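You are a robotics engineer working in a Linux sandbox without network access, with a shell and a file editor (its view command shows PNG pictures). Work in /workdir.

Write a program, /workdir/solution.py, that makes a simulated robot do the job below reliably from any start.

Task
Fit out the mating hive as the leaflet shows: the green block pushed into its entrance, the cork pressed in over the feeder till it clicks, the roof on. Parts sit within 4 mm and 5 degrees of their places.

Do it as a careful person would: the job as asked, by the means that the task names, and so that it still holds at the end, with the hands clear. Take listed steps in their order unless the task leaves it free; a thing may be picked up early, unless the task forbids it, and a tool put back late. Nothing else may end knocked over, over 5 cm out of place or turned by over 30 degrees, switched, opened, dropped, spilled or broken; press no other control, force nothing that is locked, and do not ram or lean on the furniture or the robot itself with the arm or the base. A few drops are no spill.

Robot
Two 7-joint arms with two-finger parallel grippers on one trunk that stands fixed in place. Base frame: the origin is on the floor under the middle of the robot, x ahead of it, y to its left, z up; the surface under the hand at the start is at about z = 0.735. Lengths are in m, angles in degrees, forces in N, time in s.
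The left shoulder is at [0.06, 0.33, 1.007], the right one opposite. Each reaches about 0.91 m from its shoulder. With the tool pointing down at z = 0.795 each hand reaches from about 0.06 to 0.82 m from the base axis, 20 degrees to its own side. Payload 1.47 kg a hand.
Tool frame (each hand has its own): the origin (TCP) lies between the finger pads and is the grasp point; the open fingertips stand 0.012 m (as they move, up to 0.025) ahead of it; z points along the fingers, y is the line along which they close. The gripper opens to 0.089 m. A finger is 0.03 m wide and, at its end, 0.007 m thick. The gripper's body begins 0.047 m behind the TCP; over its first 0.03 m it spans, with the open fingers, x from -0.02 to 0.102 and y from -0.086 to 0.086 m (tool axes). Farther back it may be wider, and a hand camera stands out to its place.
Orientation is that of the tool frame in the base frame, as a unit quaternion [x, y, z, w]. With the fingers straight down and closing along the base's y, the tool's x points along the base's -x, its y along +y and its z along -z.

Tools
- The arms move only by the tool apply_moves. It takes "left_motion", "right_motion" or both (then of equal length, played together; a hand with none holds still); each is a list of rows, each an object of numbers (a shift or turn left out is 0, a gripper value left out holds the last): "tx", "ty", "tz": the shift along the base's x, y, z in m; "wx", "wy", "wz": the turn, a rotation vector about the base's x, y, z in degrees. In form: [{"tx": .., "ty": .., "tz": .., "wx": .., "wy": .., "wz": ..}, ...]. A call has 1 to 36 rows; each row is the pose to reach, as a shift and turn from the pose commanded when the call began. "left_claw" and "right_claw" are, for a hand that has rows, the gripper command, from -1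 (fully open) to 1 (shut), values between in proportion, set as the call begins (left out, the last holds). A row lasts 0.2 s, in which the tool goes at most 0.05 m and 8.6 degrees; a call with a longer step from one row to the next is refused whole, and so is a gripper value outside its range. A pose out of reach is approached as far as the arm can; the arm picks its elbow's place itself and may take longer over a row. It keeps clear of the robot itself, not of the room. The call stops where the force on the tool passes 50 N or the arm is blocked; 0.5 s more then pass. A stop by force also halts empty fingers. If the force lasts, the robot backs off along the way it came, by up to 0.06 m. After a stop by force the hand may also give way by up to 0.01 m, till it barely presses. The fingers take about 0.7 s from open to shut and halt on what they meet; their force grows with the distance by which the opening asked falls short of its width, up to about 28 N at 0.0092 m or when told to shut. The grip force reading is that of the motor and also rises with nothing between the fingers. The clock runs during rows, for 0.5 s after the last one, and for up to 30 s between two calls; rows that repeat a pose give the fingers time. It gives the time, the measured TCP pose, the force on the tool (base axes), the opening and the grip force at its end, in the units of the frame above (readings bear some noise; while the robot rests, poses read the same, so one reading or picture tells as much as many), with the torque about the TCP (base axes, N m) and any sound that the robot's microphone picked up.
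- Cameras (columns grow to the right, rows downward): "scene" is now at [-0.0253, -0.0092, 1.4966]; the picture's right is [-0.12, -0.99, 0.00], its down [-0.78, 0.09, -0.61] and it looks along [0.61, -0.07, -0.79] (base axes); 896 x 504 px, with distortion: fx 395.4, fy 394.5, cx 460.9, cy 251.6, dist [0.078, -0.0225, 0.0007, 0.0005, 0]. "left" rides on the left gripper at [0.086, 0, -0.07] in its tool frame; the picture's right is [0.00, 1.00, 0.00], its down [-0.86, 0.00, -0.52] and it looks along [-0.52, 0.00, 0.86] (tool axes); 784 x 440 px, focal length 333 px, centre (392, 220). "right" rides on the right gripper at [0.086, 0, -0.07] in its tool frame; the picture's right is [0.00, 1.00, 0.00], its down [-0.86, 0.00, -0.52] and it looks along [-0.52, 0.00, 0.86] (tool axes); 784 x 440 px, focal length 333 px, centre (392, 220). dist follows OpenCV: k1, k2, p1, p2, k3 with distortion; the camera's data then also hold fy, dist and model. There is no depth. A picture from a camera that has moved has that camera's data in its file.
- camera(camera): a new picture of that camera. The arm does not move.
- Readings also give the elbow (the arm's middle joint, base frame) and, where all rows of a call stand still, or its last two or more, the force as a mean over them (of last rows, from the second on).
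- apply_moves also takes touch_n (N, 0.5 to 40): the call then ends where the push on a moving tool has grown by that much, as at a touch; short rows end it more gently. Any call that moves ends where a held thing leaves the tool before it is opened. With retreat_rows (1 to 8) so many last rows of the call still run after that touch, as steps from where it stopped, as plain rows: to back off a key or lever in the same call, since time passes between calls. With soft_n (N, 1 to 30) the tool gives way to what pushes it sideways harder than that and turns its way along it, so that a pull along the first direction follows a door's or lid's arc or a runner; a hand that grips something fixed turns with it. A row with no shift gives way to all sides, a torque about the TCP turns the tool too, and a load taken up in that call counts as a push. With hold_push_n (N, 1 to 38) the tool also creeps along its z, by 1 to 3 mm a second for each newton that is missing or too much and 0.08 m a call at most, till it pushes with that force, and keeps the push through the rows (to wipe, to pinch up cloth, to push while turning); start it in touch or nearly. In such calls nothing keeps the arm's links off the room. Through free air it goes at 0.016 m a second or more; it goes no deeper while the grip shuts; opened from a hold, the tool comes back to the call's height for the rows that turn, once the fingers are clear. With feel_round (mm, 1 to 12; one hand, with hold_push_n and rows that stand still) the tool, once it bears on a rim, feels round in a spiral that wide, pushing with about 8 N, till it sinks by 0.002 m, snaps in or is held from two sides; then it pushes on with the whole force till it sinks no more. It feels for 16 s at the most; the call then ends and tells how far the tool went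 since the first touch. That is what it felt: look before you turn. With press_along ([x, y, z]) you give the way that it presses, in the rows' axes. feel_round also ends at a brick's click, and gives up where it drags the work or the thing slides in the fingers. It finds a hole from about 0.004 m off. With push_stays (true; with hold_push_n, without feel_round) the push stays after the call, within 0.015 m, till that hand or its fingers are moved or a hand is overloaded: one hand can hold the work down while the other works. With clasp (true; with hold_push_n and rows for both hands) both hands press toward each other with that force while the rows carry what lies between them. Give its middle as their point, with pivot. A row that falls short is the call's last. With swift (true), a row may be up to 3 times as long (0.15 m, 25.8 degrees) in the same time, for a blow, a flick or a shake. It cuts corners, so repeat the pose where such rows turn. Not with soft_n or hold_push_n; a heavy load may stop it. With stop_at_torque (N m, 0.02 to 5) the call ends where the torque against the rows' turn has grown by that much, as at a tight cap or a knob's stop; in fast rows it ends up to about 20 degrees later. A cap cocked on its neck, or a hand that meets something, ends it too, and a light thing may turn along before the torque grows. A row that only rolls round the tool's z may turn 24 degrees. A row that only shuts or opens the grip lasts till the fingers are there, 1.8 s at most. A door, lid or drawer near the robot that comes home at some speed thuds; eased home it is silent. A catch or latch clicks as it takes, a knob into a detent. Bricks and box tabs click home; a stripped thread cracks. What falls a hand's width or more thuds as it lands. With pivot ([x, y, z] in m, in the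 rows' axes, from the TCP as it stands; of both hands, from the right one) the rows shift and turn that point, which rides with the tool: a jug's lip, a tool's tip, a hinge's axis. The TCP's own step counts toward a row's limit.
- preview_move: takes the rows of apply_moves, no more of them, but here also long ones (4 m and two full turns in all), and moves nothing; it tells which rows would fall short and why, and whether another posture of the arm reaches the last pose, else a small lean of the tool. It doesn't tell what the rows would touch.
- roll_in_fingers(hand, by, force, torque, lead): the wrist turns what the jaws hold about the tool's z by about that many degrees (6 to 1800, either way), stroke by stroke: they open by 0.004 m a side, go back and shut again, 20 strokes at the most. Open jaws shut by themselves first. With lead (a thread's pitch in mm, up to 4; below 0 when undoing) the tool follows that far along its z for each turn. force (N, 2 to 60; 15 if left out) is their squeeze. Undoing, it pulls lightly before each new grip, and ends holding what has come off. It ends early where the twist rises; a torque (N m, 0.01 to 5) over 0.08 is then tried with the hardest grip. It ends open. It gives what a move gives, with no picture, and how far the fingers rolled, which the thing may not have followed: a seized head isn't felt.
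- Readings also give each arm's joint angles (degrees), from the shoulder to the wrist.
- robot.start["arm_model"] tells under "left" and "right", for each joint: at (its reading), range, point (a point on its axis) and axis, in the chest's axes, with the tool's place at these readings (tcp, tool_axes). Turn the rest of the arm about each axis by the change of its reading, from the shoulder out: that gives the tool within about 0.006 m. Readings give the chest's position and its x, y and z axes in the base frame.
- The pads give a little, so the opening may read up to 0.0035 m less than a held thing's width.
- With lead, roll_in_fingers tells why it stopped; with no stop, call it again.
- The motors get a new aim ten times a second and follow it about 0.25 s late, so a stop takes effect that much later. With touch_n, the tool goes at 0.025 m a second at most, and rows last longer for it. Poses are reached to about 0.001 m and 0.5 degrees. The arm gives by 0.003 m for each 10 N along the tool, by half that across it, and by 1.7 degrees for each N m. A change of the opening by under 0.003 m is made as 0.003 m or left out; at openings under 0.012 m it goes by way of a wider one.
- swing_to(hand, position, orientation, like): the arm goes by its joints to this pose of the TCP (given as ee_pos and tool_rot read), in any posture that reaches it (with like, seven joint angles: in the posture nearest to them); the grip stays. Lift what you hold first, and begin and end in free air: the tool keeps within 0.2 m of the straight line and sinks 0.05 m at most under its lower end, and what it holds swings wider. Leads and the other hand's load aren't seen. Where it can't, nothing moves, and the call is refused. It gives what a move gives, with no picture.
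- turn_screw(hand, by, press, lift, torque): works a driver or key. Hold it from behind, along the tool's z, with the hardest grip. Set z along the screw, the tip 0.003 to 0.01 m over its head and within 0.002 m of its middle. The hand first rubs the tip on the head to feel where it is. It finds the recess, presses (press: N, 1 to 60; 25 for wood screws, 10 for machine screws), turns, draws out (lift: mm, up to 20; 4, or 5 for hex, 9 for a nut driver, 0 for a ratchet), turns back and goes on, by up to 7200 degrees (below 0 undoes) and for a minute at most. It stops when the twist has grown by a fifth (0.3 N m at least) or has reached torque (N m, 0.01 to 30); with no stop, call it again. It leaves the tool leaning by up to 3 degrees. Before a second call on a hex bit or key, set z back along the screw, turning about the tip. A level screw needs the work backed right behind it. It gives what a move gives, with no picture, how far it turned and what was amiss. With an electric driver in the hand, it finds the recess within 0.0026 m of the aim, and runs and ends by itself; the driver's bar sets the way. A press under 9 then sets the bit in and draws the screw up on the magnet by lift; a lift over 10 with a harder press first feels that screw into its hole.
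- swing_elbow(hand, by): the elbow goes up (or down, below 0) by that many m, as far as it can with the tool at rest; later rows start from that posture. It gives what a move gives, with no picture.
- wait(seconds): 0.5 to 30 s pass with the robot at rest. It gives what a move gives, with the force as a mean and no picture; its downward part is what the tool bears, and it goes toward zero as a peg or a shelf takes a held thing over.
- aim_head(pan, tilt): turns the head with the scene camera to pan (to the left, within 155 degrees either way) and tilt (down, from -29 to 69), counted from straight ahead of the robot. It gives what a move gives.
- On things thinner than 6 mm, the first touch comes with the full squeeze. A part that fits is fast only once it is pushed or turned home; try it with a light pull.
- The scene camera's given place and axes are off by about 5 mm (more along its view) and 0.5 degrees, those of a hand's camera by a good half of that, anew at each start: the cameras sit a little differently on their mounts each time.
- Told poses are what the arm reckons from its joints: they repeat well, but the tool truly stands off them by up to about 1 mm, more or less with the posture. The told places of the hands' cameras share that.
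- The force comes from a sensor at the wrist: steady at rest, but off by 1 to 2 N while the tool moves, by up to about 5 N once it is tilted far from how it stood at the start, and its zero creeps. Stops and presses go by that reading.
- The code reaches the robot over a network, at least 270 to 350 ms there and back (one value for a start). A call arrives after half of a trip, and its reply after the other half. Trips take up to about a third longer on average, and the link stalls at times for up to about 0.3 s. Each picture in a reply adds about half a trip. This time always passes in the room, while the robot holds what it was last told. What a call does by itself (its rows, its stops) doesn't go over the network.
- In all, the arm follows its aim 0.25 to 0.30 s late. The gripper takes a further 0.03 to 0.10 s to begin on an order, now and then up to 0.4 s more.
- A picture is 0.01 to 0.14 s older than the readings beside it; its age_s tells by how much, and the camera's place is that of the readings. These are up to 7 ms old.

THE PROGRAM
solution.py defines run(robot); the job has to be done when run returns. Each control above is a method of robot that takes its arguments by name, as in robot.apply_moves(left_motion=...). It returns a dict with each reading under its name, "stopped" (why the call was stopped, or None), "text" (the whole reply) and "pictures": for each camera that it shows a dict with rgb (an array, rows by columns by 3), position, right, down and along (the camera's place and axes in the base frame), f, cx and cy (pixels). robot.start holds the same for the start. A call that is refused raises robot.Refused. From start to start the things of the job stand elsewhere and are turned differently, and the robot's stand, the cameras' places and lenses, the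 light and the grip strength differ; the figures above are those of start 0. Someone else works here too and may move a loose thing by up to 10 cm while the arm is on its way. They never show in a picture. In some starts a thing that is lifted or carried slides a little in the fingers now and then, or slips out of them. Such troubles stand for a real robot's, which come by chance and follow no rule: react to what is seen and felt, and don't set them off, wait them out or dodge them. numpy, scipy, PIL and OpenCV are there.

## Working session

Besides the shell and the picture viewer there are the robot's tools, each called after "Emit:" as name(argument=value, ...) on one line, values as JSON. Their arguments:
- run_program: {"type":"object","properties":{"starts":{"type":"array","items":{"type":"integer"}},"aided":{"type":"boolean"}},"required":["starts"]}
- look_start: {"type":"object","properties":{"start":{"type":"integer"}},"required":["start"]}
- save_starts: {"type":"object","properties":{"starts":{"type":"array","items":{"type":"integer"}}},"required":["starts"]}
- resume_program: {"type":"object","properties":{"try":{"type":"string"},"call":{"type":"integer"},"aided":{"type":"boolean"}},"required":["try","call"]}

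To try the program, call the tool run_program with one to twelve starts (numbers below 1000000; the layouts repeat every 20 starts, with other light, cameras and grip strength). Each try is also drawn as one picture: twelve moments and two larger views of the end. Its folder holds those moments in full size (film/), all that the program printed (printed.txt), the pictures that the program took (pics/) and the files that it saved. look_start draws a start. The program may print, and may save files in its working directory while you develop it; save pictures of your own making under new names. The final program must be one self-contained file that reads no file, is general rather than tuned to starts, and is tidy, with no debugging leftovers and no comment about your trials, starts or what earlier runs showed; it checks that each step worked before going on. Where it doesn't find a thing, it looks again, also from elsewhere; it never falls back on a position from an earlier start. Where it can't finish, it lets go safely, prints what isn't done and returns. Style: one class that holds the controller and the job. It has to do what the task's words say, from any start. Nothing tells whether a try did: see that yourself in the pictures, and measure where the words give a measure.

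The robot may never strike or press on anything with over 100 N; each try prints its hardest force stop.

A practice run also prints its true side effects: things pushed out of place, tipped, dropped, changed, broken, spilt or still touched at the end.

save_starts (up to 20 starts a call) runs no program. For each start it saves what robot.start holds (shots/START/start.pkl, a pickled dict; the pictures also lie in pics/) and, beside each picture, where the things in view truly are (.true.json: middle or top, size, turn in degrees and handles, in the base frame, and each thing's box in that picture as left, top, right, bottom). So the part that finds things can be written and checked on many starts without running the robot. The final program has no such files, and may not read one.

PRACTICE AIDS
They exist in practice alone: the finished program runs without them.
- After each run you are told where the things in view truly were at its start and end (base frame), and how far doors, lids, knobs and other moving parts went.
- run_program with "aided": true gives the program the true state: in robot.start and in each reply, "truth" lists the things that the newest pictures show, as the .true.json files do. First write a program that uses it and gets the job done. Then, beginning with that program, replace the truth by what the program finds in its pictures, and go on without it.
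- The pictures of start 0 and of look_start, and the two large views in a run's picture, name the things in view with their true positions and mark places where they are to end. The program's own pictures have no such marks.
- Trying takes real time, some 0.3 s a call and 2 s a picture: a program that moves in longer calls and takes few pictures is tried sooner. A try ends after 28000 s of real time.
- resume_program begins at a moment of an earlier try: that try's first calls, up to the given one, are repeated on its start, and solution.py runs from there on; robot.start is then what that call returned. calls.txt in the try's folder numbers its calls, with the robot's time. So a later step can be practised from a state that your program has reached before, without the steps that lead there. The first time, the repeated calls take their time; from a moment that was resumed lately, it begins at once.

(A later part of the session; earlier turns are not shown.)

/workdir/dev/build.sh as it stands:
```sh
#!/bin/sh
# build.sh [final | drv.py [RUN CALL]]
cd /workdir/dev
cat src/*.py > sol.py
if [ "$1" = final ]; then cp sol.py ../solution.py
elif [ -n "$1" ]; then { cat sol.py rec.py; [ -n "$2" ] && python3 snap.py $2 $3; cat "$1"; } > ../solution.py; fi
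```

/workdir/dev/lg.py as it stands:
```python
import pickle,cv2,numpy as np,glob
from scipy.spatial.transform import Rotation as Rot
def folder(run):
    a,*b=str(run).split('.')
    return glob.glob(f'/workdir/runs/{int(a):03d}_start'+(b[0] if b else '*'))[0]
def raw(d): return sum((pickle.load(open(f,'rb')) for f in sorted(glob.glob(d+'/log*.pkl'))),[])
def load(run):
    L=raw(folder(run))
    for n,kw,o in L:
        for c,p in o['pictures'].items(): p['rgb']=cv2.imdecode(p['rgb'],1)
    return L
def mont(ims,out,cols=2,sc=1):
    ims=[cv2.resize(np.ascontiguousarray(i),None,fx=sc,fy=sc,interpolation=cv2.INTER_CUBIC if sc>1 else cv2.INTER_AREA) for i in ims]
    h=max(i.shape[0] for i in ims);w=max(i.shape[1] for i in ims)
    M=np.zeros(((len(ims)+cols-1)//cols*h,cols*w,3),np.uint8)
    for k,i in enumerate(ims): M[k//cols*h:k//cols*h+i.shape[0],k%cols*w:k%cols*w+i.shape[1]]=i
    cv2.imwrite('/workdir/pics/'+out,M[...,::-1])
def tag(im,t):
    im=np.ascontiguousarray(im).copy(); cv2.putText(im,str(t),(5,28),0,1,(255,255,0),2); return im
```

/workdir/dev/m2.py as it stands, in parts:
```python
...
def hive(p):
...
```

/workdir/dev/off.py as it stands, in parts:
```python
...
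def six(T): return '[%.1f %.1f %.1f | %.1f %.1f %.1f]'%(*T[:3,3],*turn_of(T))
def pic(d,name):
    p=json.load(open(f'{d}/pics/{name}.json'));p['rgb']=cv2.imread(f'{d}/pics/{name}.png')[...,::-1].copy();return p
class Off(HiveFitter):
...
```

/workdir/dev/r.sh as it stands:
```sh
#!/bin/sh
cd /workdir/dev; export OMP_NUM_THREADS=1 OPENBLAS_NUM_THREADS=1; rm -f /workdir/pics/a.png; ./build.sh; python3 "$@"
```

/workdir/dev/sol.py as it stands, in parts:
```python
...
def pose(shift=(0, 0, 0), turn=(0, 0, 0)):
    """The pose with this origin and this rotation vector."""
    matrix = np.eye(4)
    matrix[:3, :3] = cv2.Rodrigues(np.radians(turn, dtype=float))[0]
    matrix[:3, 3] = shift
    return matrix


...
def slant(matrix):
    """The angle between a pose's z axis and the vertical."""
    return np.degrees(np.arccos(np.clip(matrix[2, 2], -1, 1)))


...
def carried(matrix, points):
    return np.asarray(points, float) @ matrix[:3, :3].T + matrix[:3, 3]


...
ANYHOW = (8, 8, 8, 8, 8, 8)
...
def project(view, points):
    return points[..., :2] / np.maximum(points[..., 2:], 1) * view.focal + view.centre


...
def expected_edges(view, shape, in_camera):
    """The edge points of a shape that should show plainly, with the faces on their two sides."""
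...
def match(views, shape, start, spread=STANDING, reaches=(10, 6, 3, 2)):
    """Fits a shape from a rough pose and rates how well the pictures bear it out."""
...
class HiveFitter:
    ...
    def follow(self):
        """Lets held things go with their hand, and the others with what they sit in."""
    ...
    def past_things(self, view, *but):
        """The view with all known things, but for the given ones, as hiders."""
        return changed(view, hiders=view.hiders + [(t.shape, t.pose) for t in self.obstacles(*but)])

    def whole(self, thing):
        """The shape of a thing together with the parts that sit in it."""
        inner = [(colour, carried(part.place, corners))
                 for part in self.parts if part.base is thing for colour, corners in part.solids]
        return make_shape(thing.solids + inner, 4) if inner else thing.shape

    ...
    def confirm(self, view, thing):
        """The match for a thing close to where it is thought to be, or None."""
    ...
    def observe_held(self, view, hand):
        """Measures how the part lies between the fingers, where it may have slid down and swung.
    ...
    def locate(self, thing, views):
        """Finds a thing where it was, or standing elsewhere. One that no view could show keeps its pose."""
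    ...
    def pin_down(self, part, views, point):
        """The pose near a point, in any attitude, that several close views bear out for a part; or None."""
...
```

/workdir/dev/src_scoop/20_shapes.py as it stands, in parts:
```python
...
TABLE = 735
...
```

View /workdir/pics/x.png

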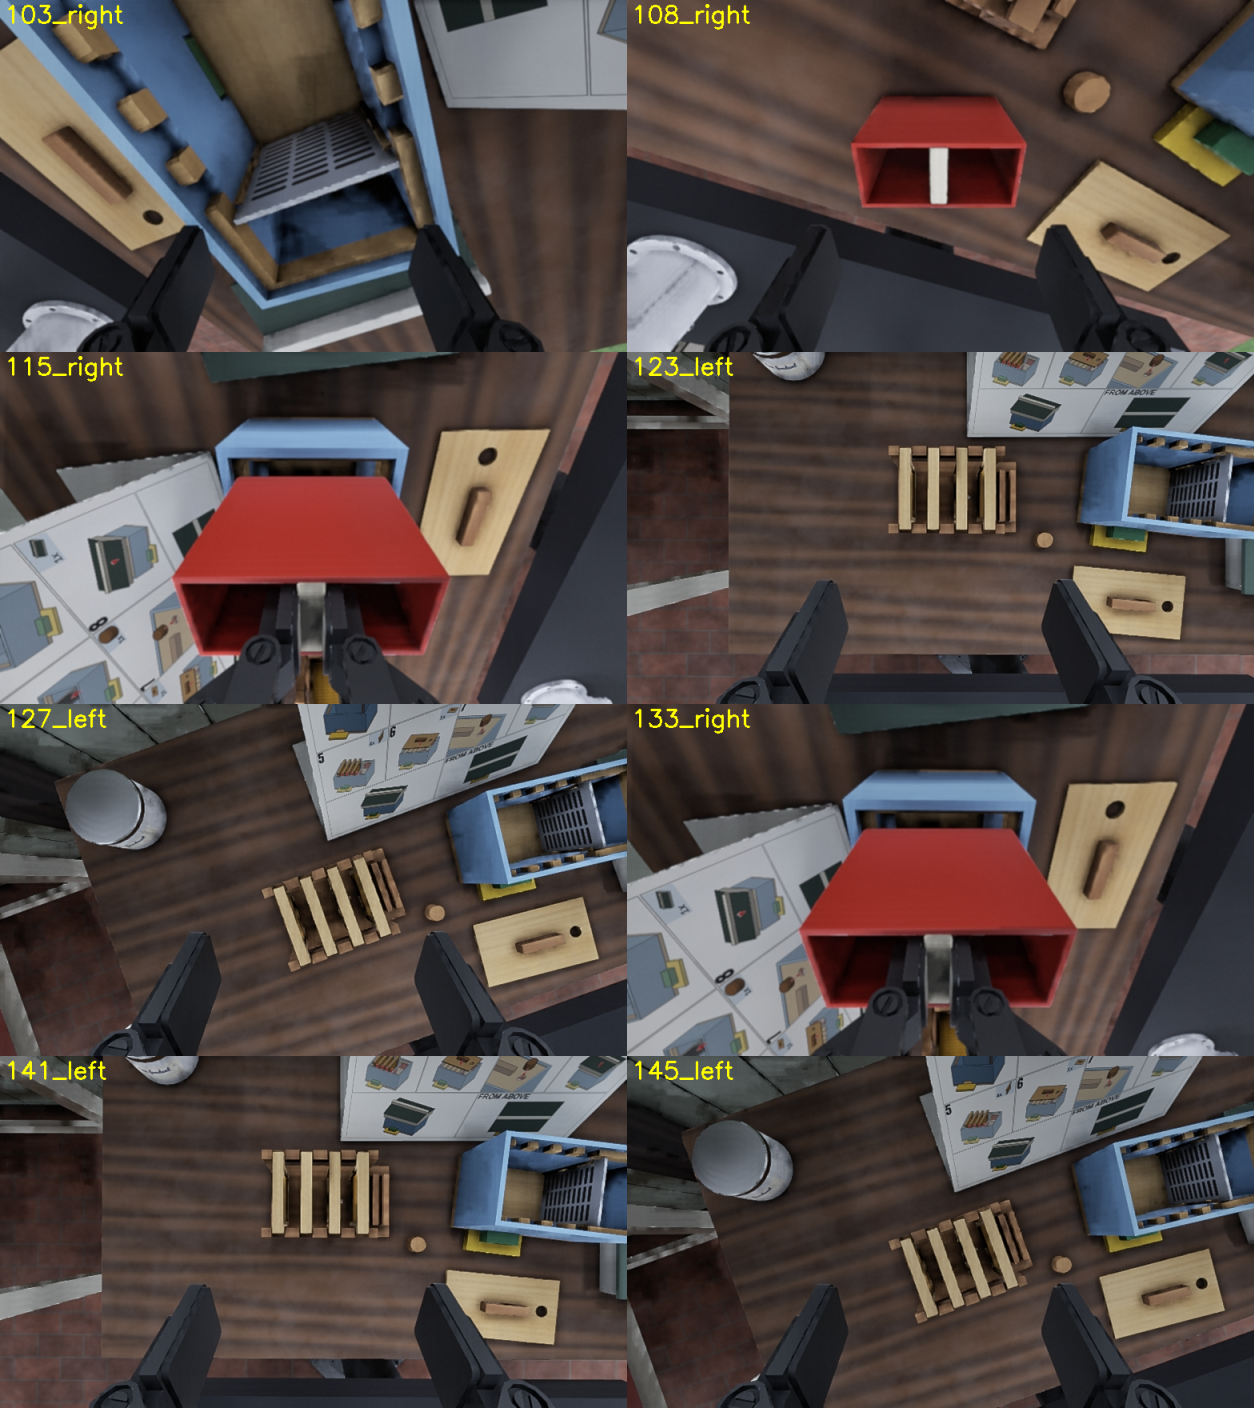

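```bash
cd /workdir/dev; cat src/30_vision.py; sed -n '/^def make_things/,$p' src/40_reach.py
```

```text
# ---------------------------------------------------------------- vision

# How far a pose may be off, along and about x, y and z.
STANDING = (30, 30, 0.5, 0.08, 0.08, 10)
FLAT = (30, 30, 0.01, 0.01, 0.01, 0.01)
SEATED = (1, 1, 1, 0.5, 0.5, 0.7)
BESIDE = (5, 5, 1, 0.5, 0.5, 2)
ANYHOW = (8, 8, 8, 8, 8, 8)


def tint_of(rgb):
    """Red over green and blue over green, both made independent of the exposure, the lightness, and the glare."""
    level = np.log((np.clip(rgb, 0, 255) + 12) / (275 - np.clip(rgb, 0, 255)))
    light = level.mean(-1, keepdims=True)
    glare = np.clip((rgb.max(-1, keepdims=True) - 215) / 40, 0, 1) ** 2
    return np.concatenate([(level[..., ::2] - level[..., 1:2]) * np.exp(-light / 4), light, glare], -1)


def likeness(tint, colour):
    """From 0 to 1: how well a tint suits a colour, given by name or by index. Glare makes a tint vaguer."""
    index = list(COLOURS).index(colour) if isinstance(colour, str) else colour
    spread = COLOUR_SPREADS[index] * (1 + 1.5 * tint[..., 3:])
    distance = np.sum(((tint[..., :3] - COLOUR_MEANS[index]) / spread) ** 2, -1)
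    return 1 / (1 + (distance / 6) ** 3)


def make_view(picture, gains, tint_error):
    """A picture as a pinhole view. `hiders` lists the (shape, pose) pairs that may stand in the way."""
    where = np.eye(4)
    axes = np.column_stack([picture["right"], picture["down"], picture["along"]])
    where[:3, :3], where[:3, 3] = Rotation.from_matrix(axes).as_matrix(), 1000 * np.array(picture["position"])
    focal = np.array([picture["f"], picture.get("fy", picture["f"])])
    centre = np.array([picture["cx"], picture["cy"]]) - 0.5
    rgb = np.asarray(picture["rgb"], float)
    rgb = np.float32(rgb * gains ** (1 - (rgb / 255) ** 6))
    if picture.get("dist") is not None:
        lens = np.array([[focal[0], 0, centre[0]], [0, focal[1], centre[1]], [0, 0, 1]])
        rgb = cv2.undistort(rgb, lens, np.array(picture["dist"], float))
    return Record(told=where, pose=where, focal=focal, centre=centre, rgb=cv2.GaussianBlur(rgb, (0, 0), 0.6),
                  size=np.array(rgb.shape[1::-1]), cast=tint_error, hiders=[])


def project(view, points):
    return points[..., :2] / np.maximum(points[..., 2:], 1) * view.focal + view.centre


def rays_through(view, pixels):
    return np.column_stack([(pixels - view.centre) / view.focal, np.ones(len(pixels))])


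def on_level(view, pixels, height):
    """Where the rays through these pixels come down to a height."""
    rays = rays_through(view, pixels) @ view.pose[:3, :3].T
    return view.pose[:3, 3] + rays * (height - view.pose[2, 3]) / np.minimum(rays[:, 2:], -1e-3)


def inside(view, pixels, border=0):
    return np.all((pixels >= border) & (pixels <= view.size - 1 - border), axis=-1)


def sample(view, pixels):
    return cv2.remap(view.rgb, pixels.astype(np.float32), None, cv2.INTER_CUBIC, borderMode=cv2.BORDER_REPLICATE)


def pixel_grid(low, high, step):
    return np.stack(np.meshgrid(*[np.arange(a, b + step / 2, step) for a, b in zip(low, high)]), -1)


def table_tint(view):
    """By how much the commonest tint on the table is off that of its wood."""
    pixels = pixel_grid((0, 0), view.size - 1, 4)
    off = tint_of(sample(view, pixels))[..., :3].reshape(-1, 3) - COLOURS["table"][0]
    spots = on_level(view, pixels.reshape(-1, 2), TABLE)
    off = off[np.all(np.abs(spots[:, :2] - (480, -150)) < (220, 550), axis=1)]
    off = off[np.abs(off[:, 2]) <= max(1.1, np.quantile(np.abs(off[:, 2]), 0.5))]
    commonest = max(off[::len(off) // 60 + 1], key=lambda one: np.all(np.abs(off - one) < (0.1, 0.08, 0.5), 1).sum())
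    return np.r_[np.median(off[np.all(np.abs(off - commonest) < (0.2, 0.16, 1), axis=1)], axis=0), 0]


def colour_balance(picture):
    """The gains that take a camera's colour cast away, and the error of tint that remains."""
    gains, error = np.ones(3), np.zeros(4)
    for _ in range(4):
        gains *= np.exp(0.8 * (error[:2].sum() / 3 - np.array([error[0], 0, error[1]])))
        error = table_tint(make_view(picture, gains, error))
    return gains, error


def known_scene(view, pixels):
    """Depth and colour of the nearest of the view's hiders at each pixel; beyond them lies the table."""
    rays, to_camera = rays_through(view, pixels), inv(view.pose)
    depths, colours = np.full(len(pixels), np.inf), np.full(len(pixels), list(COLOURS).index("table"))
    for shape, where in view.hiders:
        depth, face = cast(shape, to_camera @ where, rays)
        nearer = depth < depths
        depths[nearer], colours[nearer] = depth[nearer], shape.colours[face[nearer]]
    return depths, colours


def depth_of(view, pixels):
    return known_scene(view, pixels)[0]


def expected_edges(view, shape, in_camera):
    """The edge points of a shape that should show plainly, with the faces on their two sides."""
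    points = carried(in_camera, shape.points)
    index = np.flatnonzero((points[:, 2] > 20) & inside(view, project(view, points), 5))
    pixels, depth = project(view, points[index]), points[index, 2]
    along = unit(project(view, points[index] + 0.1 * shape.tangents[index] @ in_camera[:3, :3].T) - pixels)
    across = along[:, ::-1] * (-1, 1)
    hits = [cast(shape, in_camera, rays_through(view, pixels + step * across)) for step in (-1.5, -0.03, 0.03, 1.5)]
    faces = np.array([face for _, face in hits])
    colours, normals = np.where(faces < 0, -1, shape.colours[faces]), shape.normals[faces]
    same = (colours[1:] == colours[:-1]) & ((faces[1:] < 0) | (np.sum(normals[1:] * normals[:-1], -1) > 0.6))
    upward = normals @ (view.pose @ in_camera)[2, :3]
    lighter = upward[3] - upward[0]
    plain = (same[0] & same[2] & (faces[1] != faces[2]) & (np.minimum(hits[1][0], hits[2][0]) > depth - 1)
             & ((colours[0] != colours[3]) | (np.abs(lighter) > 0.5)))
    for step in (-3, 3):
        plain[plain] = depth_of(view, (pixels + step * across)[plain]) > depth[plain] - 2
    return Record(points=shape.points[index[plain]], pixels=pixels[plain], along=along[plain],
                  across=across[plain], colours=colours[[0, 3]][:, plain], lighter=lighter[plain])


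def find_edges(view, shape, in_camera, reach):
    """Looks up to `reach` pixels across each expected edge for a step between the right colours."""
    edges = expected_edges(view, shape, in_camera)
    edges.strength = np.zeros(len(edges.pixels))
    if not len(edges.pixels):
        return edges
    steps = np.arange(-reach - 2.5, reach + 2.6, 0.5)
    line = edges.pixels[:, None] + steps[:, None] * edges.across[:, None]
    rgb = np.mean([sample(view, line + k * edges.along[:, None]) for k in (-1.5, -0.5, 0.5, 1.5)], axis=0)
    tint = tint_of(rgb) - view.cast
    before, after, steps = tint[:, :-8], tint[:, 8:], steps[4:-4]
    slope = norm(rgb[:, 5:-3] - rgb[:, 3:-5] + (rgb[:, 6:-2] - rgb[:, 2:-6]) / 2, axis=2) / 2
    first, second = edges.colours[:, :, None]
    suits = (np.where(first < 0, 1 - 0.7 * likeness(before, second), likeness(before, first))
             * np.where(second < 0, 1 - 0.7 * likeness(after, first), likeness(after, second))
             * ((first != second) | ((after - before)[..., 2] * edges.lighter[:, None] > 0)))
    peak = np.pad((slope[:, 1:-1] >= slope[:, 2:]) & (slope[:, 1:-1] > slope[:, :-2]), ((0, 0), (1, 1)))
    strength = peak * np.clip((slope - 3) / (slope + 12), 0, 1) * suits ** 0.4
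    best = np.clip((strength * np.exp(-0.4 * (steps / reach) ** 2)).argmax(1), 1, len(steps) - 2)
    rows = np.arange(len(best))
    left, top, right = (slope[rows, best + k] for k in (-1, 0, 1))
    offset = steps[best] + 0.25 * np.clip((left - right) / (left - 2 * top + right - 1e-9), -1, 1)
    edges.pixels = edges.pixels + offset[:, None] * edges.across
    edges.strength = strength[rows, best]
    return edges


def unknown(start, spread):
    """A pose to be fitted; `spread` tells how far it may shift along and turn about its own axes."""
    return Record(start=start, pose=start, spread=np.array(spread, float))


def chained(links):
    matrix = np.eye(4)
    for link in links:
        matrix = matrix @ getattr(link, "pose", link)
    return matrix


def edge_errors(unknowns, view, chain, edges):
    """The edges' errors in pixels, and how these change with the unknown poses."""
    points = carried(chained(chain), edges.points)
    errors = np.sum((project(view, points) - edges.pixels) * edges.across, axis=1)
    pull = edges.across * view.focal / points[:, 2:]
    pull = np.column_stack([pull, -np.sum(pull * points[:, :2], axis=1) / points[:, 2]])
    slopes = np.zeros((len(points), 6 * len(unknowns)))
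    for (slot, item), (place, link) in product(enumerate(unknowns), enumerate(chain, 1)):
        if link is item:
            local = pull @ chained(chain[:place])[:3, :3]
            lever = carried(chained(chain[place:]), edges.points)
            slopes[:, 6 * slot:6 * slot + 6] = np.hstack([local, np.radians(np.cross(lever, local))])
    return errors, slopes


def adjust(unknowns, sightings, reaches=(8, 4, 2, 2)):
    """Moves the unknown poses till the models lie on the pictures' edges.

    A sighting is (view, shape, chain); the product of its chain of poses and unknowns is
    the shape's pose in the camera. Gives, for each, the share and the number of edge points met.
    """
    stiffness = np.concatenate([item.spread for item in unknowns]) ** -2.0
    for reach in reaches:
        found = [find_edges(view, shape, chained(chain), reach) for view, shape, chain in sightings]
        for scale in reach * np.array([0.8, 0.5, 0.35, 0.25, 0.25]):
            drift = [inv(item.start) @ item.pose for item in unknowns]
            gradient = stiffness * np.concatenate([np.r_[d[:3, 3], turn_of(d)] for d in drift])
            curvature, met = np.diag(stiffness), []
            for (view, _, chain), edges in zip(sightings, found):
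                errors, slopes = edge_errors(unknowns, view, chain, edges)
                weights = 2 * edges.strength ** 2 / (1 + (errors / scale) ** 2) ** 2
                curvature += slopes.T @ (slopes * weights[:, None])
                gradient += slopes.T @ (errors * weights)
                met.append((np.abs(errors) < 1) & (edges.strength > 0.15))
            steps = -np.linalg.solve(curvature, gradient).reshape(-1, 6)
            for item, step in zip(unknowns, steps):
                item.pose = item.pose @ pose(step[:3], step[3:])
    return [Record(share=m.sum() / max(len(m), 1), count=int(m.sum()), expected=len(m)) for m in met]


def colour_match(view, shape, where):
    """How well the picture has the shape's colours where it should show (0 to 1), and how much of it shows."""
    in_camera = inv(view.pose) @ where
    corners = np.clip(project(view, carried(in_camera, shape.corners)), -view.size / 2, 1.5 * view.size)
    pixels = pixel_grid(corners.min(0), corners.max(0), max(np.ptp(corners, axis=0).max() / 45, 0.5)).reshape(-1, 2)
    depth, face = cast(shape, in_camera, rays_through(view, pixels))
    shows = (face >= 0) & inside(view, pixels) & (depth < depth_of(view, pixels) + 1)
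    if shows.sum() < 10:
        return 0.0, 0.0
    tint = tint_of(sample(view, pixels[None, shows]))[0] - view.cast
    return likeness(tint, shape.colours[face[shows]]).mean(), shows.sum() / np.sum(face >= 0)


def patches(view, colour):
    """Middles of the patches of a colour that known things don't account for, the largest first."""
    pixels = pixel_grid((0, 0), view.size - 2, 2)
    mask = likeness(tint_of(sample(view, pixels)) - view.cast, colour) > 0.5
    known = np.zeros(mask.shape, np.uint8)
    known[mask] = np.isfinite(depth_of(view, pixels[mask]))
    mask = (mask & (cv2.dilate(known, np.ones((3, 3))) == 0)).astype(np.uint8)
    mask = cv2.morphologyEx(mask, cv2.MORPH_OPEN, np.ones((2, 2)))
    _, _, stats, middles = cv2.connectedComponentsWithStats(cv2.morphologyEx(mask, cv2.MORPH_CLOSE, np.ones((5, 5))))
    areas = 4 * stats[1:, cv2.CC_STAT_AREA]
    return [(2 * middles[1 + k], areas[k]) for k in np.argsort(-areas)]


def distinct(poses, distance, angle):
    """Those of the poses that aren't near an earlier one."""
    chosen = []
    for where in poses:
        if not any(near(where, other, distance, angle) for other in chosen):
            chosen.append(where)
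            yield where


def standing_poses(view, shape, colour, yaws):
    """Rough poses at which the shape, standing on the table, covers patches of its colour."""
    results, tried = [], []
    for pixel, area in patches(view, colour):
        spot = on_level(view, pixel[None], TABLE + shape.middle[2])[0]
        size = norm(shape.high - shape.low) / 2
        radius = size * view.focal[0] / carried(inv(view.pose), spot)[2]
        if area < 0.02 * radius ** 2 or norm(spot[:2]) > 1100 or any(norm(spot - s) < size / 2 for s in tried):
            continue
        tried.append(spot)
        step = radius / 15
        window = pixel_grid(pixel - 19 * step, pixel + 19 * step, step)
        field = pixel_grid(pixel - 31 * step, pixel + 31 * step, step)
        tint = tint_of(sample(view, field)) - view.cast
        free = inside(view, field) & np.isinf(depth_of(view, field.reshape(-1, 2))).reshape(field.shape[:2])
        gains = {c: ((likeness(tint, c) - 0.5) * free).astype(np.float32) for c in set(shape.colours)}
        rays = rays_through(view, window.reshape(-1, 2))
        for yaw in yaws:
            standing = turned(z=yaw) @ pose(-shape.middle)
            face = cast(shape, inv(view.pose) @ pose(spot) @ standing, rays)[1].reshape(window.shape[:2])
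            drawn = np.where(face < 0, -1, shape.colours[face])
            score = sum(cv2.matchTemplate(gain, (drawn == c).astype(np.float32), cv2.TM_CCORR)
                        for c, gain in gains.items())
            _, best, _, corner = cv2.minMaxLoc(score)
            moved = on_level(view, (pixel + (np.array(corner) - 12) * step)[None], spot[2])[0]
            results.append((best, pose(moved) @ standing))
        if len(tried) == 5:
            break
    ranked = [where for score, where in sorted(results, key=lambda result: -result[0]) if score > 0]
    return list(distinct(ranked, 30, 25))[:4]


def levelled(shape, start, spread):
    """The chain for fitting a shape whose spread is given about its middle, with z along the vertical."""
    level = pose(carried(start, shape.middle), (0, 0, yaw_of(start)))
    return [unknown(level, spread), inv(level) @ start]


def match(views, shape, start, spread=STANDING, reaches=(10, 6, 3, 2)):
    """Fits a shape from a rough pose and rates how well the pictures bear it out."""
    chain = levelled(shape, start, spread)
    found = adjust(chain[:1], [(view, shape, [inv(view.pose)] + chain) for view in views], reaches)
    count, expected = np.sum([(f.count, f.expected) for f in found], axis=0)
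    colours, shown = np.transpose([colour_match(view, shape, chained(chain)) for view in views])
    return Record(pose=chained(chain), count=count, expected=expected, share=count / max(expected, 1),
                  colour=colours @ shown / (shown.sum() + 1e-9), shown=shown.max())


def vagueness(view, shape, where, spread):
    """How uncertain a fit of the shape in this view would be in its worst direction."""
    chain = [inv(view.pose)] + levelled(shape, where, spread)
    slopes = edge_errors(chain[1:2], view, chain, expected_edges(view, shape, chained(chain)))[1]
    return np.sqrt(np.diag(inv(slopes.T @ slopes + np.diag(chain[1].spread ** -2.0))).max())


def best_of(results):
    return max(filter(None, results), key=lambda r: r.share * r.colour * r.shown ** 0.3, default=None)


def right_way_round(views, shape, result):
    """A match, or the one half a turn from it where the pictures speak clearly for that."""
    other = match(views, shape, result.pose @ turned(z=180))
    return other if 3 * other.count - other.expected > 3 * result.count - result.expected + 10 else result


def quarter_turns(shape, where):
    """The four poses in which a shape with square broad faces has the same outline."""
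    return [where @ pose(shape.middle, (turn, 0, 0)) @ pose(-shape.middle) for turn in range(0, 360, 90)]


def web_right_way(views, shape, where):
    """Of the feeder's quarter turns, the one whose white web shows where it should, or at least isn't missing."""
    web = make_shape([solid for solid in feeder_solids() if solid[0] == "white"])

    def evidence(option):
        found = [colour_match(changed(view, hiders=view.hiders + [(shape, option)]), web, option) for view in views]
        return sum((colour - 0.3) * shown for colour, shown in found)

    return max(quarter_turns(shape, where), key=evidence)


def slots_right_way(views, shape, where):
    """Of the excluder's quarter turns, the one that suits its slots."""
    y, z = pixel_grid((-48, -100), (48, -3), 1).reshape(-1, 2).T
    slotted = (np.abs((y + 43.5) % 29 - 14.5) < 12) & ((z + 19.1) % 8.3 < 4.2) & (np.abs(z + 54.4) < 40) & (abs(y) < 42)

    def contrast(option, view):
        side = 2 * np.sign(carried(inv(option), view.pose[:3, 3])[0])
        points = carried(inv(view.pose) @ option, np.column_stack([np.full(len(y), side), y, z]))
        pixels = project(view, points)
        shows = inside(view, pixels) & (depth_of(view, pixels) > points[:, 2])
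        light = tint_of(sample(view, pixels[None]))[0, shows, 2]
        return -np.sum((light - light.mean()) * slotted[shows]) if shows.any() else 0

    return max(quarter_turns(shape, where),
               key=lambda option: sum(contrast(option, view) for view in views) + 30 * option[2, 2])


def skin_of(shape, random, count=220):
    """Points strewn over what shows of a shape from six sides, with their faces and the area of each."""
    size = shape.high - shape.low
    area = 2 * np.sum(np.prod(size) / size) / count
    points, faces = [], []
    for axis, side in product(range(3), (-1, 1)):
        eye = shape.middle + 1e4 * side * np.eye(3)[axis]
        rays = random.uniform(shape.low, shape.high, (int(np.prod(size) / size[axis] / area) + 1, 3)) - eye
        depth, face = cast(shape, pose(-eye), rays)
        points.append(eye + rays[face >= 0] * depth[face >= 0, None])
        faces.append(face[face >= 0])
    return np.vstack(points) - shape.middle, np.concatenate(faces), area


def evidence_in(view, colours):
    """Maps of half the size: the known things' depth, and how much better than theirs each colour suits."""
    pixels = pixel_grid((0, 0), view.size - 2, 2)
    tint = tint_of(sample(view, pixels)) - view.cast
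    depth, known = (values.reshape(pixels.shape[:2]) for values in known_scene(view, pixels.reshape(-1, 2)))
    explained = np.maximum(likeness(tint, known), 0.35)
    spots = on_level(view, pixels.reshape(-1, 2), TABLE + 60).reshape(*pixels.shape[:2], 3)
    on_table = np.all(np.abs(spots[..., :2] - (500, -100)) < (330, 620), axis=-1)
    gains = np.array([(likeness(tint, colour) - explained) * on_table for colour in colours])
    return Record(depth=depth, gains=np.pad(gains[:, 1:-1, 1:-1], ((0, 0), (1, 1), (1, 1))))


def tumbled_poses(views, shape, around, radius):
    """Rough poses, in any attitude and within `radius` of a point, that explain what else is in the views."""
    random = np.random.default_rng(0)
    points, faces, area = skin_of(shape, random)
    colours, kinds = np.unique(shape.colours[faces], return_inverse=True)
    maps = [evidence_in(view, colours) for view in views]

    def worth(middles, turns):
        axes = turns.as_matrix().transpose(0, 2, 1)
        spots, normals = points @ axes + middles[:, None], shape.normals[faces] @ axes
        sunk = np.maximum(TABLE - 2 - spots[..., 2].min(1), 0) + np.maximum(norm(middles - around, axis=1) - radius, 0)
        total = -40 * area * sunk / 10
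        for view, evidence in zip(views, maps):
            local = (spots - view.pose[:3, 3]) @ view.pose[:3, :3]
            facing = np.maximum(-np.sum(normals @ view.pose[:3, :3] * unit(local), axis=-1), 0)
            column, row = np.clip(project(view, local) / 2 + 0.5, 0, view.size // 2 - 1).astype(int).transpose(2, 0, 1)
            shows = local[..., 2] < evidence.depth[row, column] + 2
            total += area * np.sum(evidence.gains[kinds, row, column] * facing * shows, axis=1)
        return total

    middles = []
    for view, evidence in zip(views, maps):
        pixels = 2 * np.argwhere(cv2.blur(evidence.gains.max(0), (3, 3)) > 0.3)[:, ::-1]
        pixels = pixels[random.integers(len(pixels), size=20000)] if len(pixels) else pixels
        middles.append(on_level(view, pixels, TABLE + 170 * random.random((len(pixels), 1)) ** 1.5))
    middles = random.permutation(np.vstack(middles))
    middles = middles[norm(middles - around, axis=1) < radius][:8000]
    if not len(middles):
        return []
    rests = Rotation.create_group("O")
    turns = (Rotation.from_rotvec(random.normal(size=(len(middles), 3)) * (0.25, 0.25, 0))
             * Rotation.from_rotvec(random.random((len(middles), 1)) * (0, 0, np.pi / 2))
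             * rests[random.integers(len(rests), size=len(middles))])
    scores = worth(middles, turns)
    for keep, step in zip((400, 300, 200, 150, 100, 80, 60, 60, 60, 60), np.geomspace(1, 0.15, 10)):
        parents = np.repeat(np.argsort(-scores)[:keep], 4000 // keep).reshape(-1, 4000 // keep)
        noise = random.normal(size=(*parents.shape, 6)) * step * (np.arange(parents.shape[1]) > 0)[:, None]
        middles = middles[parents.ravel()] + noise.reshape(-1, 6)[:, :3] * norm(shape.high - shape.low) / 12
        turns = Rotation.from_rotvec(0.25 * noise.reshape(-1, 6)[:, 3:]) * turns[parents.ravel()]
        scores = worth(middles, turns)
        best = scores.reshape(parents.shape).argmax(1) + np.arange(len(parents)) * parents.shape[1]
        middles, turns, scores = middles[best], turns[best], scores[best]
    ranked = [pose(middles[k], turns[k].as_rotvec(degrees=True)) @ pose(-shape.middle)
              for k in np.argsort(-scores) if scores[k] > 0]
    return list(distinct(ranked, 12, 15))[:10]


def find_leaflet(views):
    """The pose at which the leaflet's foot and sides have white within them and the table without."""
    marks = [(x, 18 * side, side) for x in range(-180, 181, 72) for side in (-1, 1)]
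    marks += [((210 - 18 * side) * end, up, side) for end in (-1, 1) for up in (40, 80, 120, 160) for side in (-1, 1)]
    across, up, side = np.transpose(marks)
    points = np.column_stack([across, 0.5 * up - 97, 0.866 * up + TABLE + 4])
    spots = np.pad(pixel_grid((500, -600), (1100, 400), 12).reshape(-1, 2), ((0, 0), (0, 1)))
    yaws = np.arange(-130, -49, 4)
    scores = np.zeros((len(yaws), len(spots)))
    for view in views:
        tint = tint_of(view.rgb) - view.cast
        paper = likeness(tint, "white") - likeness(tint, "table")
        for score, yaw in zip(scores, yaws):
            pixels = project(view, carried(inv(view.pose), carried(turned(z=yaw), points) + spots[:, None]))
            score += cv2.remap(paper, pixels.astype(np.float32), None, cv2.INTER_LINEAR) @ side
    turn, spot = np.unravel_index(scores.argmax(), scores.shape)
    return pose(spots[spot] + (0, 0, TABLE), (0, 0, yaws[turn])) if scores.max() > 15 else None


def make_things():
    """All things by name, the parts in the leaflet's order.

    `seats` are a part's right poses in the hive, `turns` the yaws at which it looks the same and
    `sides` the turns that lay it on a side. A thing that sits in another has that as its `base`, and
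    its pose there as its `place`. `aside` is how far the hand has to move sideways to see past the
    part. A part that touches down within `slack` of its seat is in. One that got lost has `last`,
    where its middle was, and is marked as `fallen` if it may lie anyhow; then its `rescue` grips and
    `drags` may be used too.
    """
    def thing(name, solids, spacing, colour, handles=(), seat=None, turns=(0,), aside=0, slack=4, sides=SIDES):
        shape = make_shape(solids, spacing)
        return Record(name=name, solids=solids, shape=shape, colour=colour, turns=turns, sides=sides,
                      grips=list(handles), rescue=rescue_grips(name, shape), drags=drags(name, shape),
                      aside=aside, slack=slack,
                      seats=[pose(seat, (0, 0, turn)) for turn in turns] if seat else [],
                      pose=None, base=None, place=None, last=None, fallen=False, fitted=False)

    things = {item.name: item for item in [
        thing("hive", hive_solids(), 4, "blue", wall_grips()),
        thing("rack", rack_solids(), 6, "pine"),
        thing("leaflet", leaflet_solids(), 8, "white"),
        thing("block", block_solids(), 2, "green", block_grips(), (ENTRANCE_X, -71.2, FLOOR)),
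        thing("excluder", excluder_solids(), 2, "steel", grips((0, 0, -12), 0, 4, 22, (0, 10, 18, 30)),
              (RAILS_X, 0, FLOOR + 103), (0, 180), slack=16, sides=SIDES[:2]),
        thing("feeder", feeder_solids(), 3, "red", grips((0, 0, 88), 90, 10, 34, (0, 8)),
              (FEEDER_X, 0, FLOOR), (0, 180), slack=16),
        *[thing(f"frame {k}", frame_solids(), 2.5, "pine", frame_grips(),
                (x, 0, 116), (0, 180), slack=7, sides=SIDES[2:]) for k, x in enumerate(HIVE_NOTCHES, 1)],
        thing("board", board_solids(), 3, "pine", grips((0, 0, 19), 90, 18, 40) + grips((0, 0, 22), 90, 18, 40, [15]),
              (0, 0, LEDGE), aside=90),
        thing("cork", cork_solids(), 2, "cork", cork_grips(), (HOLE_X, 0, LEDGE), range(0, 360, 20)),
        thing("roof", roof_solids(), 5, "felt",
              grips((0, 0, 75), 90, 18, 44) + grips((0, 0, 78), 90, 18, 44, (-15, 15)),
              (0, 0, RIM - 14), (0, 180), aside=130, slack=7)]}
    for name, place in RACK_PLACES.items():
        things[name].base, things[name].place = things["rack"], place
    return things
```

```bash
cd /workdir/dev; cat > x.py <<'E'
from off import *
import pickle
d='/workdir/runs/046_start141'
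J=Off(d)
print('hive0',six(J.hive.pose))
v=J.v(123);v2=J.v(127)
J.locate(J.hive,[v,v2]);print('hive',six(J.hive.pose))
for nm in('block','excluder'):
    t=J.things[nm];t.base=J.hive;t.place=t.seats[0]
J.follow()
f=J.things['feeder'];h=J.hands[1]
for n in (115,133,151,168):
    h.opening=9.5
    v=J.v(n)
    best=None
    for g in f.grips:
        p=h.pose@inv(g.tool)
        if best is None or slant(p)<slant(h.pose@inv(best.tool))-0.1: best=g
    h.holds,h.grip,h.grasp=f,best,best.tool;J.follow()
    J.observe_held(v,h)
    shape,views=J.whole(J.hive),[J.past_things(v,J.hive)]
    for re in((6,3,2,2),(24,12,6,3,2)):
        r=match(views,shape,J.hive.pose,reaches=re)
        print(n,six(h.pose),'share %.2f col %.2f cnt %d exp %d shown %.2f'%(r.share,r.colour,r.count,r.expected,r.shown),six(r.pose))
    print('  grasp',six(inv(best.tool)@h.grasp),J.confirm(v,J.hive) is not None)
    if n==115:
        from lg import mont
        im=np.clip(v.rgb,0,255).astype(np.uint8)[180-180:200,200:560];im=cv2.resize(im,None,fx=3,fy=3)
        e=expected_edges(views[0],shape,inv(v.pose)@J.hive.pose)
        for p in e.pixels: cv2.circle(im,(int((p[0]-200)*3+1),int(p[1]*3+1)),2,(255,255,0),-1)
        mont([im],'x.png',1)
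E
./r.sh x.py
```

```text
hive0 [536.9 -164.3 734.7 | -0.0 0.1 -96.7]
hive [538.0 -188.5 735.0 | 0.0 0.1 -96.6]
115 [528.8 -264.9 979.5 | -119.7 133.9 0.4] share 0.29 col 0.85 cnt 86 exp 301 shown 0.29 [537.4 -189.8 735.2 | -0.0 0.1 -96.9]
115 [528.8 -264.9 979.5 | -119.7 133.9 0.4] share 0.28 col 0.85 cnt 85 exp 302 shown 0.29 [537.4 -189.8 735.2 | -0.0 0.1 -96.9]
  grasp [-0.3 0.1 -0.9 | 0.2 -0.1 0.0] False
133 [528.5 -264.8 979.2 | -120.0 133.8 0.0] share 0.30 col 0.83 cnt 90 exp 301 shown 0.29 [537.1 -190.0 735.2 | -0.0 0.1 -96.9]
133 [528.5 -264.8 979.2 | -120.0 133.8 0.0] share 0.29 col 0.83 cnt 87 exp 302 shown 0.29 [537.1 -190.0 735.2 | -0.0 0.1 -96.8]
  grasp [-0.3 0.1 -0.9 | 0.0 -0.1 0.0] False
151 [528.6 -265.3 979.0 | -120.3 133.5 -0.2] share 0.28 col 0.84 cnt 84 exp 297 shown 0.29 [537.1 -190.0 735.2 | -0.0 0.1 -96.9]
151 [528.6 -265.3 979.0 | -120.3 133.5 -0.2] share 0.28 col 0.84 cnt 84 exp 297 shown 0.29 [537.1 -190.0 735.3 | -0.0 0.1 -96.9]
  grasp [-0.5 -0.0 -0.6 | 0.2 -0.1 0.0] False
168 [528.7 -264.0 978.7 | -119.8 133.8 -0.2] share 0.29 col 0.83 cnt 88 exp 302 shown 0.29 [537.0 -189.7 735.2 | -0.0 0.1 -96.9]
168 [528.7 -264.0 978.7 | -119.8 133.8 -0.2] share 0.27 col 0.83 cnt 83 exp 302 shown 0.29 [537.0 -189.7 735.2 | -0.0 0.1 -96.9]
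  grasp [-0.6 -0.1 -0.6 | 0.1 -0.0 0.1] False
```

View /workdir/pics/x.png

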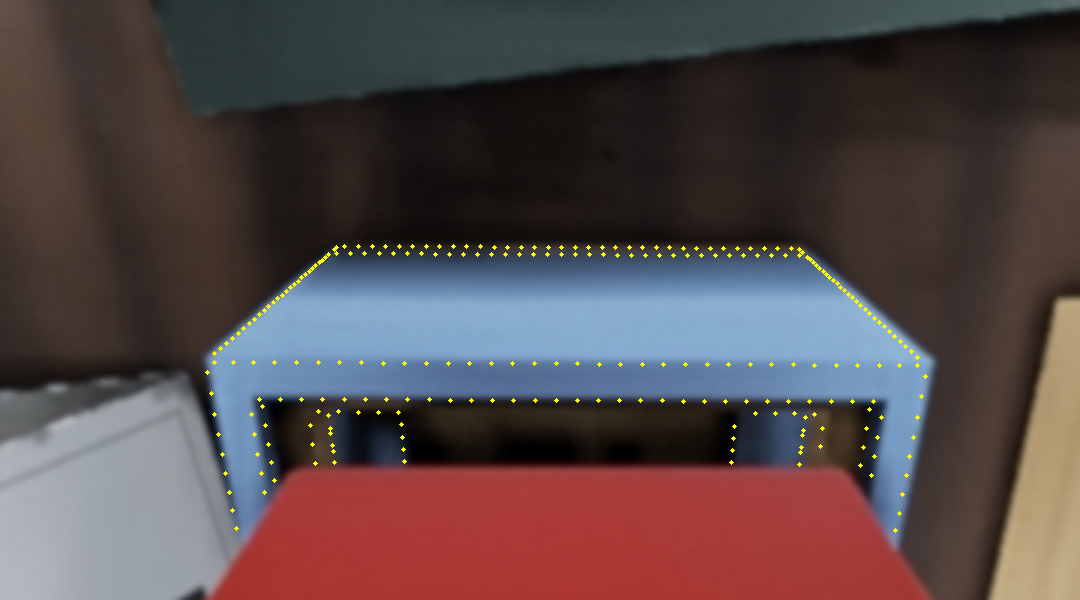

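```bash
cd /workdir/dev; cat > x.py <<'E'
from off import *
from lg import mont,tag
d='/workdir/runs/046_start138'
names=[os.path.basename(f)[:-4] for f in sorted(glob.glob(d+'/pics/*.png'))]
print(len(names),' '.join(names))
sel=[n for n in names if 'scene' not in n][-48:]
mont([tag(pic(d,n)['rgb'],n) for n in sel],'x.png',6,0.33)
E
./r.sh x.py
```

```text
121 000_left 000_right 000_scene 007_scene 009_left 012_left 016_right 018_right 022_left 031_scene 033_left 036_left 040_right 042_right 046_left 056_left 060_left 072_left 077_right 084_right 094_right 097_right 104_right 114_right 117_right 125_scene 127_left 129_left 132_right 135_right 139_left 141_left 143_left 147_right 153_right 157_right 164_right 168_left 174_left 178_left 185_left 187_left 194_left 197_left 205_left 207_left 213_left 217_left 224_left 226_left 233_left 244_left 247_right 255_scene 257_left 259_left 262_right 264_right 268_left 270_left 272_left 274_left 278_scene 280_left 282_left 285_right 287_right 291_left 293_left 295_left 297_left 307_scene 309_left 311_left 314_right 316_right 320_left 322_left 324_left 326_left 336_scene 338_left 340_left 343_right 345_right 348_left 351_left 353_left 356_left 358_left 360_left 370_scene 372_left 374_left 377_right 379_right 382_left 384_left 387_left 389_left 396_left 405_left 423_left 443_left 463_scene 465_left 467_left 470_right 472_right 474_right 476_right 478_right 482_right 489_right 497_right 503_right 512_right 523_right 525_right 531_right 540_right
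```

View /workdir/pics/x.png

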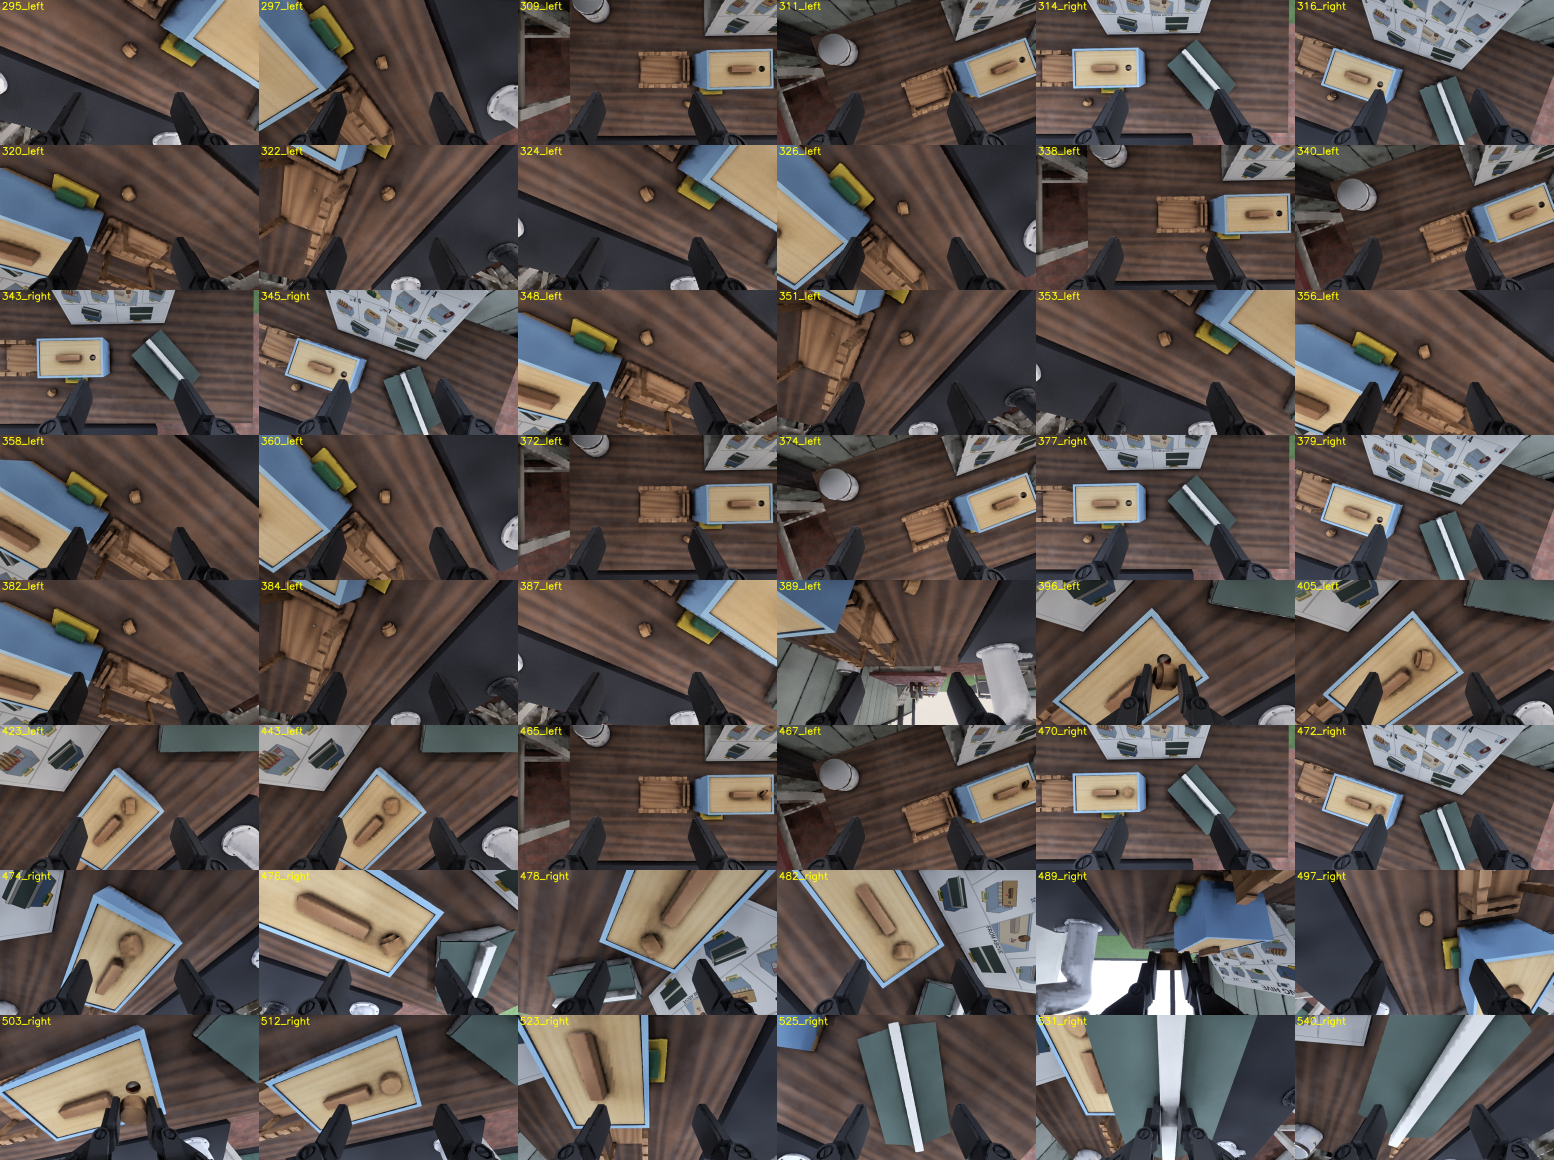

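```bash
cd /workdir/dev; grep -n -A8 "def cork_solids" src/20_shapes.py; grep -n -A12 "def cork_grips" src/40_reach.py; sed -n '/^def rescue_grips/,/^def drags/p' src/40_reach.py; sed -n '/^def slanted_grips/,/^def /p' src/40_reach.py; cat > x.py <<'E'
from off import *
from lg import mont,tag
d='/workdir/runs/046_start138'
J=Off(d)
c=J.things['cork'];p0=c.pose[:3,3].copy();print(six(c.pose))
for t in J.parts:
    if t.name not in('cork','roof'): t.base=J.hive;t.place=t.seats[0]
J.follow();c.pose=None
ims=[]
for ns,nx in(((268,270,272),274),((291,293,295),297),((320,322,324),326),((348,351,353),356),((382,384,387),389)):
    vs=[J.v(n) for n in ns]
    P=J.pin_down(c,vs,np.r_[p0[:2],TABLE+50])
    print(ns,None if P is None else (P[:3,3].round(1),P[:3,2].round(2),carried(P,c.shape.corners)[:,2].min()))
    if P is None: continue
    for v in vs+[J.v(nx)]:
        m=project(v,carried(inv(v.pose),carried(P,c.shape.middle))).astype(int)
        m=np.clip(m,40,v.size-41)
        im=cv2.resize(np.clip(v.rgb*1.3,0,255).astype(np.uint8)[m[1]-40:m[1]+40,m[0]-40:m[0]+40],None,fx=3.5,fy=3.5,interpolation=cv2.INTER_CUBIC)
        e=expected_edges(v,c.shape,inv(v.pose)@P)
        for p in e.pixels: cv2.circle(im,tuple(((p-m+40.5)*3.5).astype(int)),1,(0,255,0),-1)
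        ims.append(im)
    r=match([J.past_things(v) for v in vs],c.shape,P,ANYHOW,(2,));print('   ',r.share,r.count,r.colour)
mont(ims,'x.png',4)
E
./r.sh x.py
```

```text
93:def cork_solids():
94-    return [("cork", np.vstack([drum(15, (6, 22.5)), drum(13.6, [24])])), ("cork", drum(10.5, (0, 6)))]
95-
96-
97-def roof_solids():
98-    solids = [("white", np.vstack([box(123, 77, (0, 34)), box(123, [0], [58])])),
99-              ("white", box(128, 9, (60, 82)))]
100-    return solids + [("felt", np.vstack([box(128, [0], (59, 63)), box(128, [y], (33.5, 37.5))]))
101-                     for y in (-83, 83)]
122:def cork_grips():
123-    return sum([grips((0, 0, 18.5 + tilt / 5), across, 30, 44, [tilt])
124-                for across in range(0, 180, 20) for tilt in (0, 15, 30)], [])
125-
126-
127-def bar_grips(point, along, width):
128-    """Grips on a frame's bar that runs along the given axis. They come from a face and stop short of the wax."""
129-    found = []
130-    for side, tilt in product((-1, 1), (25, 35, 40, 45, 50, 55, 65, 90, 115, 130, 135, 140)):
131-        back = 10 + (2.3 + 15.2 * abs(np.cos(np.radians(tilt)))) / np.sin(np.radians(tilt))
132-        found += slanted_grips((0, 0, 0), 90, width, width + 14, [side * tilt], [back])
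133-    return [changed(grip, tool=pose(point, (90 * (along == "y"), 0, 0)) @ grip.tool) for grip in found]
134-
def rescue_grips(name, shape):
    """Further grips for a part that doesn't stand upright."""
    found = []
    if name == "block":
        found = [slanted_grips((0, -6, 11), 0, 58, 74), slanted_grips((0, 0, 10), 90, 38, 52)]
    elif name == "cork":
        found = [slanted_grips((0, 0, 14), across, 30, 44, backs=(4, 10)) for across in range(0, 180, 20)]
    elif name == "feeder":
        found = [slanted_grips((0, y, z), 0, 46, 62, backs=[0]) for y in (-35, 0, 35) for z in (15, 50, 87)]
        found += [slanted_grips((0, 0, z), 90, 10, 30, (-50, -45, -40, 40, 45, 50), [0]) for z in (108, 111)]
    elif name == "excluder":
        found = [edge_grips(shape, 4)]
    elif name.startswith("frame"):
        found = [bar_grips((0, y, z), "z", 6.5) for y in (-43.75, 43.75) for z in (-40, -55, -70)]
        found += [bar_grips((0, 0, -7), "y", 14), bar_grips((0, 0, -93.5), "y", 5), edge_grips(shape, 15)]
    return sum(found, [])


def drags(name, shape):
def slanted_grips(point, across, width, opening, tilts=range(-180, 180, 15), backs=(0, 6, 12)):
    """Grips for a part that has fallen over, with the fingers stopping some way short of the point."""
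    return [changed(grip, tool=grip.tool @ shifted(z=-back), cost=3 + back / 10, slanted=True)
            for grip in grips(point, across, width, opening, tilts) for back in backs]


def approach(tool, grip):
[343.6 22.5 735.0 | -0.0 0.0 13.6]
(268, 270, 272) (array([333.6,  24.5, 742.9]), array([-0.2, -0.8,  0.6]), np.float64(734.6834926035027))
    0.5051546391752577 98 0.8354478754098312
(291, 293, 295) (array([326.6,   4.6, 744.3]), array([0.5, 0.7, 0.5]), np.float64(734.8251842597476))
    0.5309278350515464 103 0.8297469445284631
(320, 322, 324) (array([332.2,  23.5, 744.6]), array([-0.1, -0.9,  0.5]), np.float64(734.122132509799))
    0.44324324324324327 82 0.8437044532653006
(348, 351, 353) (array([321. ,   3.9, 744.6]), array([0.6, 0.5, 0.6]), np.float64(736.1271938272768))
    0.49748743718592964 99 0.8296400989216458
(382, 384, 387) (array([328.3,  22.8, 740.9]), array([-0.2, -0.7,  0.7]), np.float64(732.9097052228203))
    0.46568627450980393 95 0.8194845915019818
```

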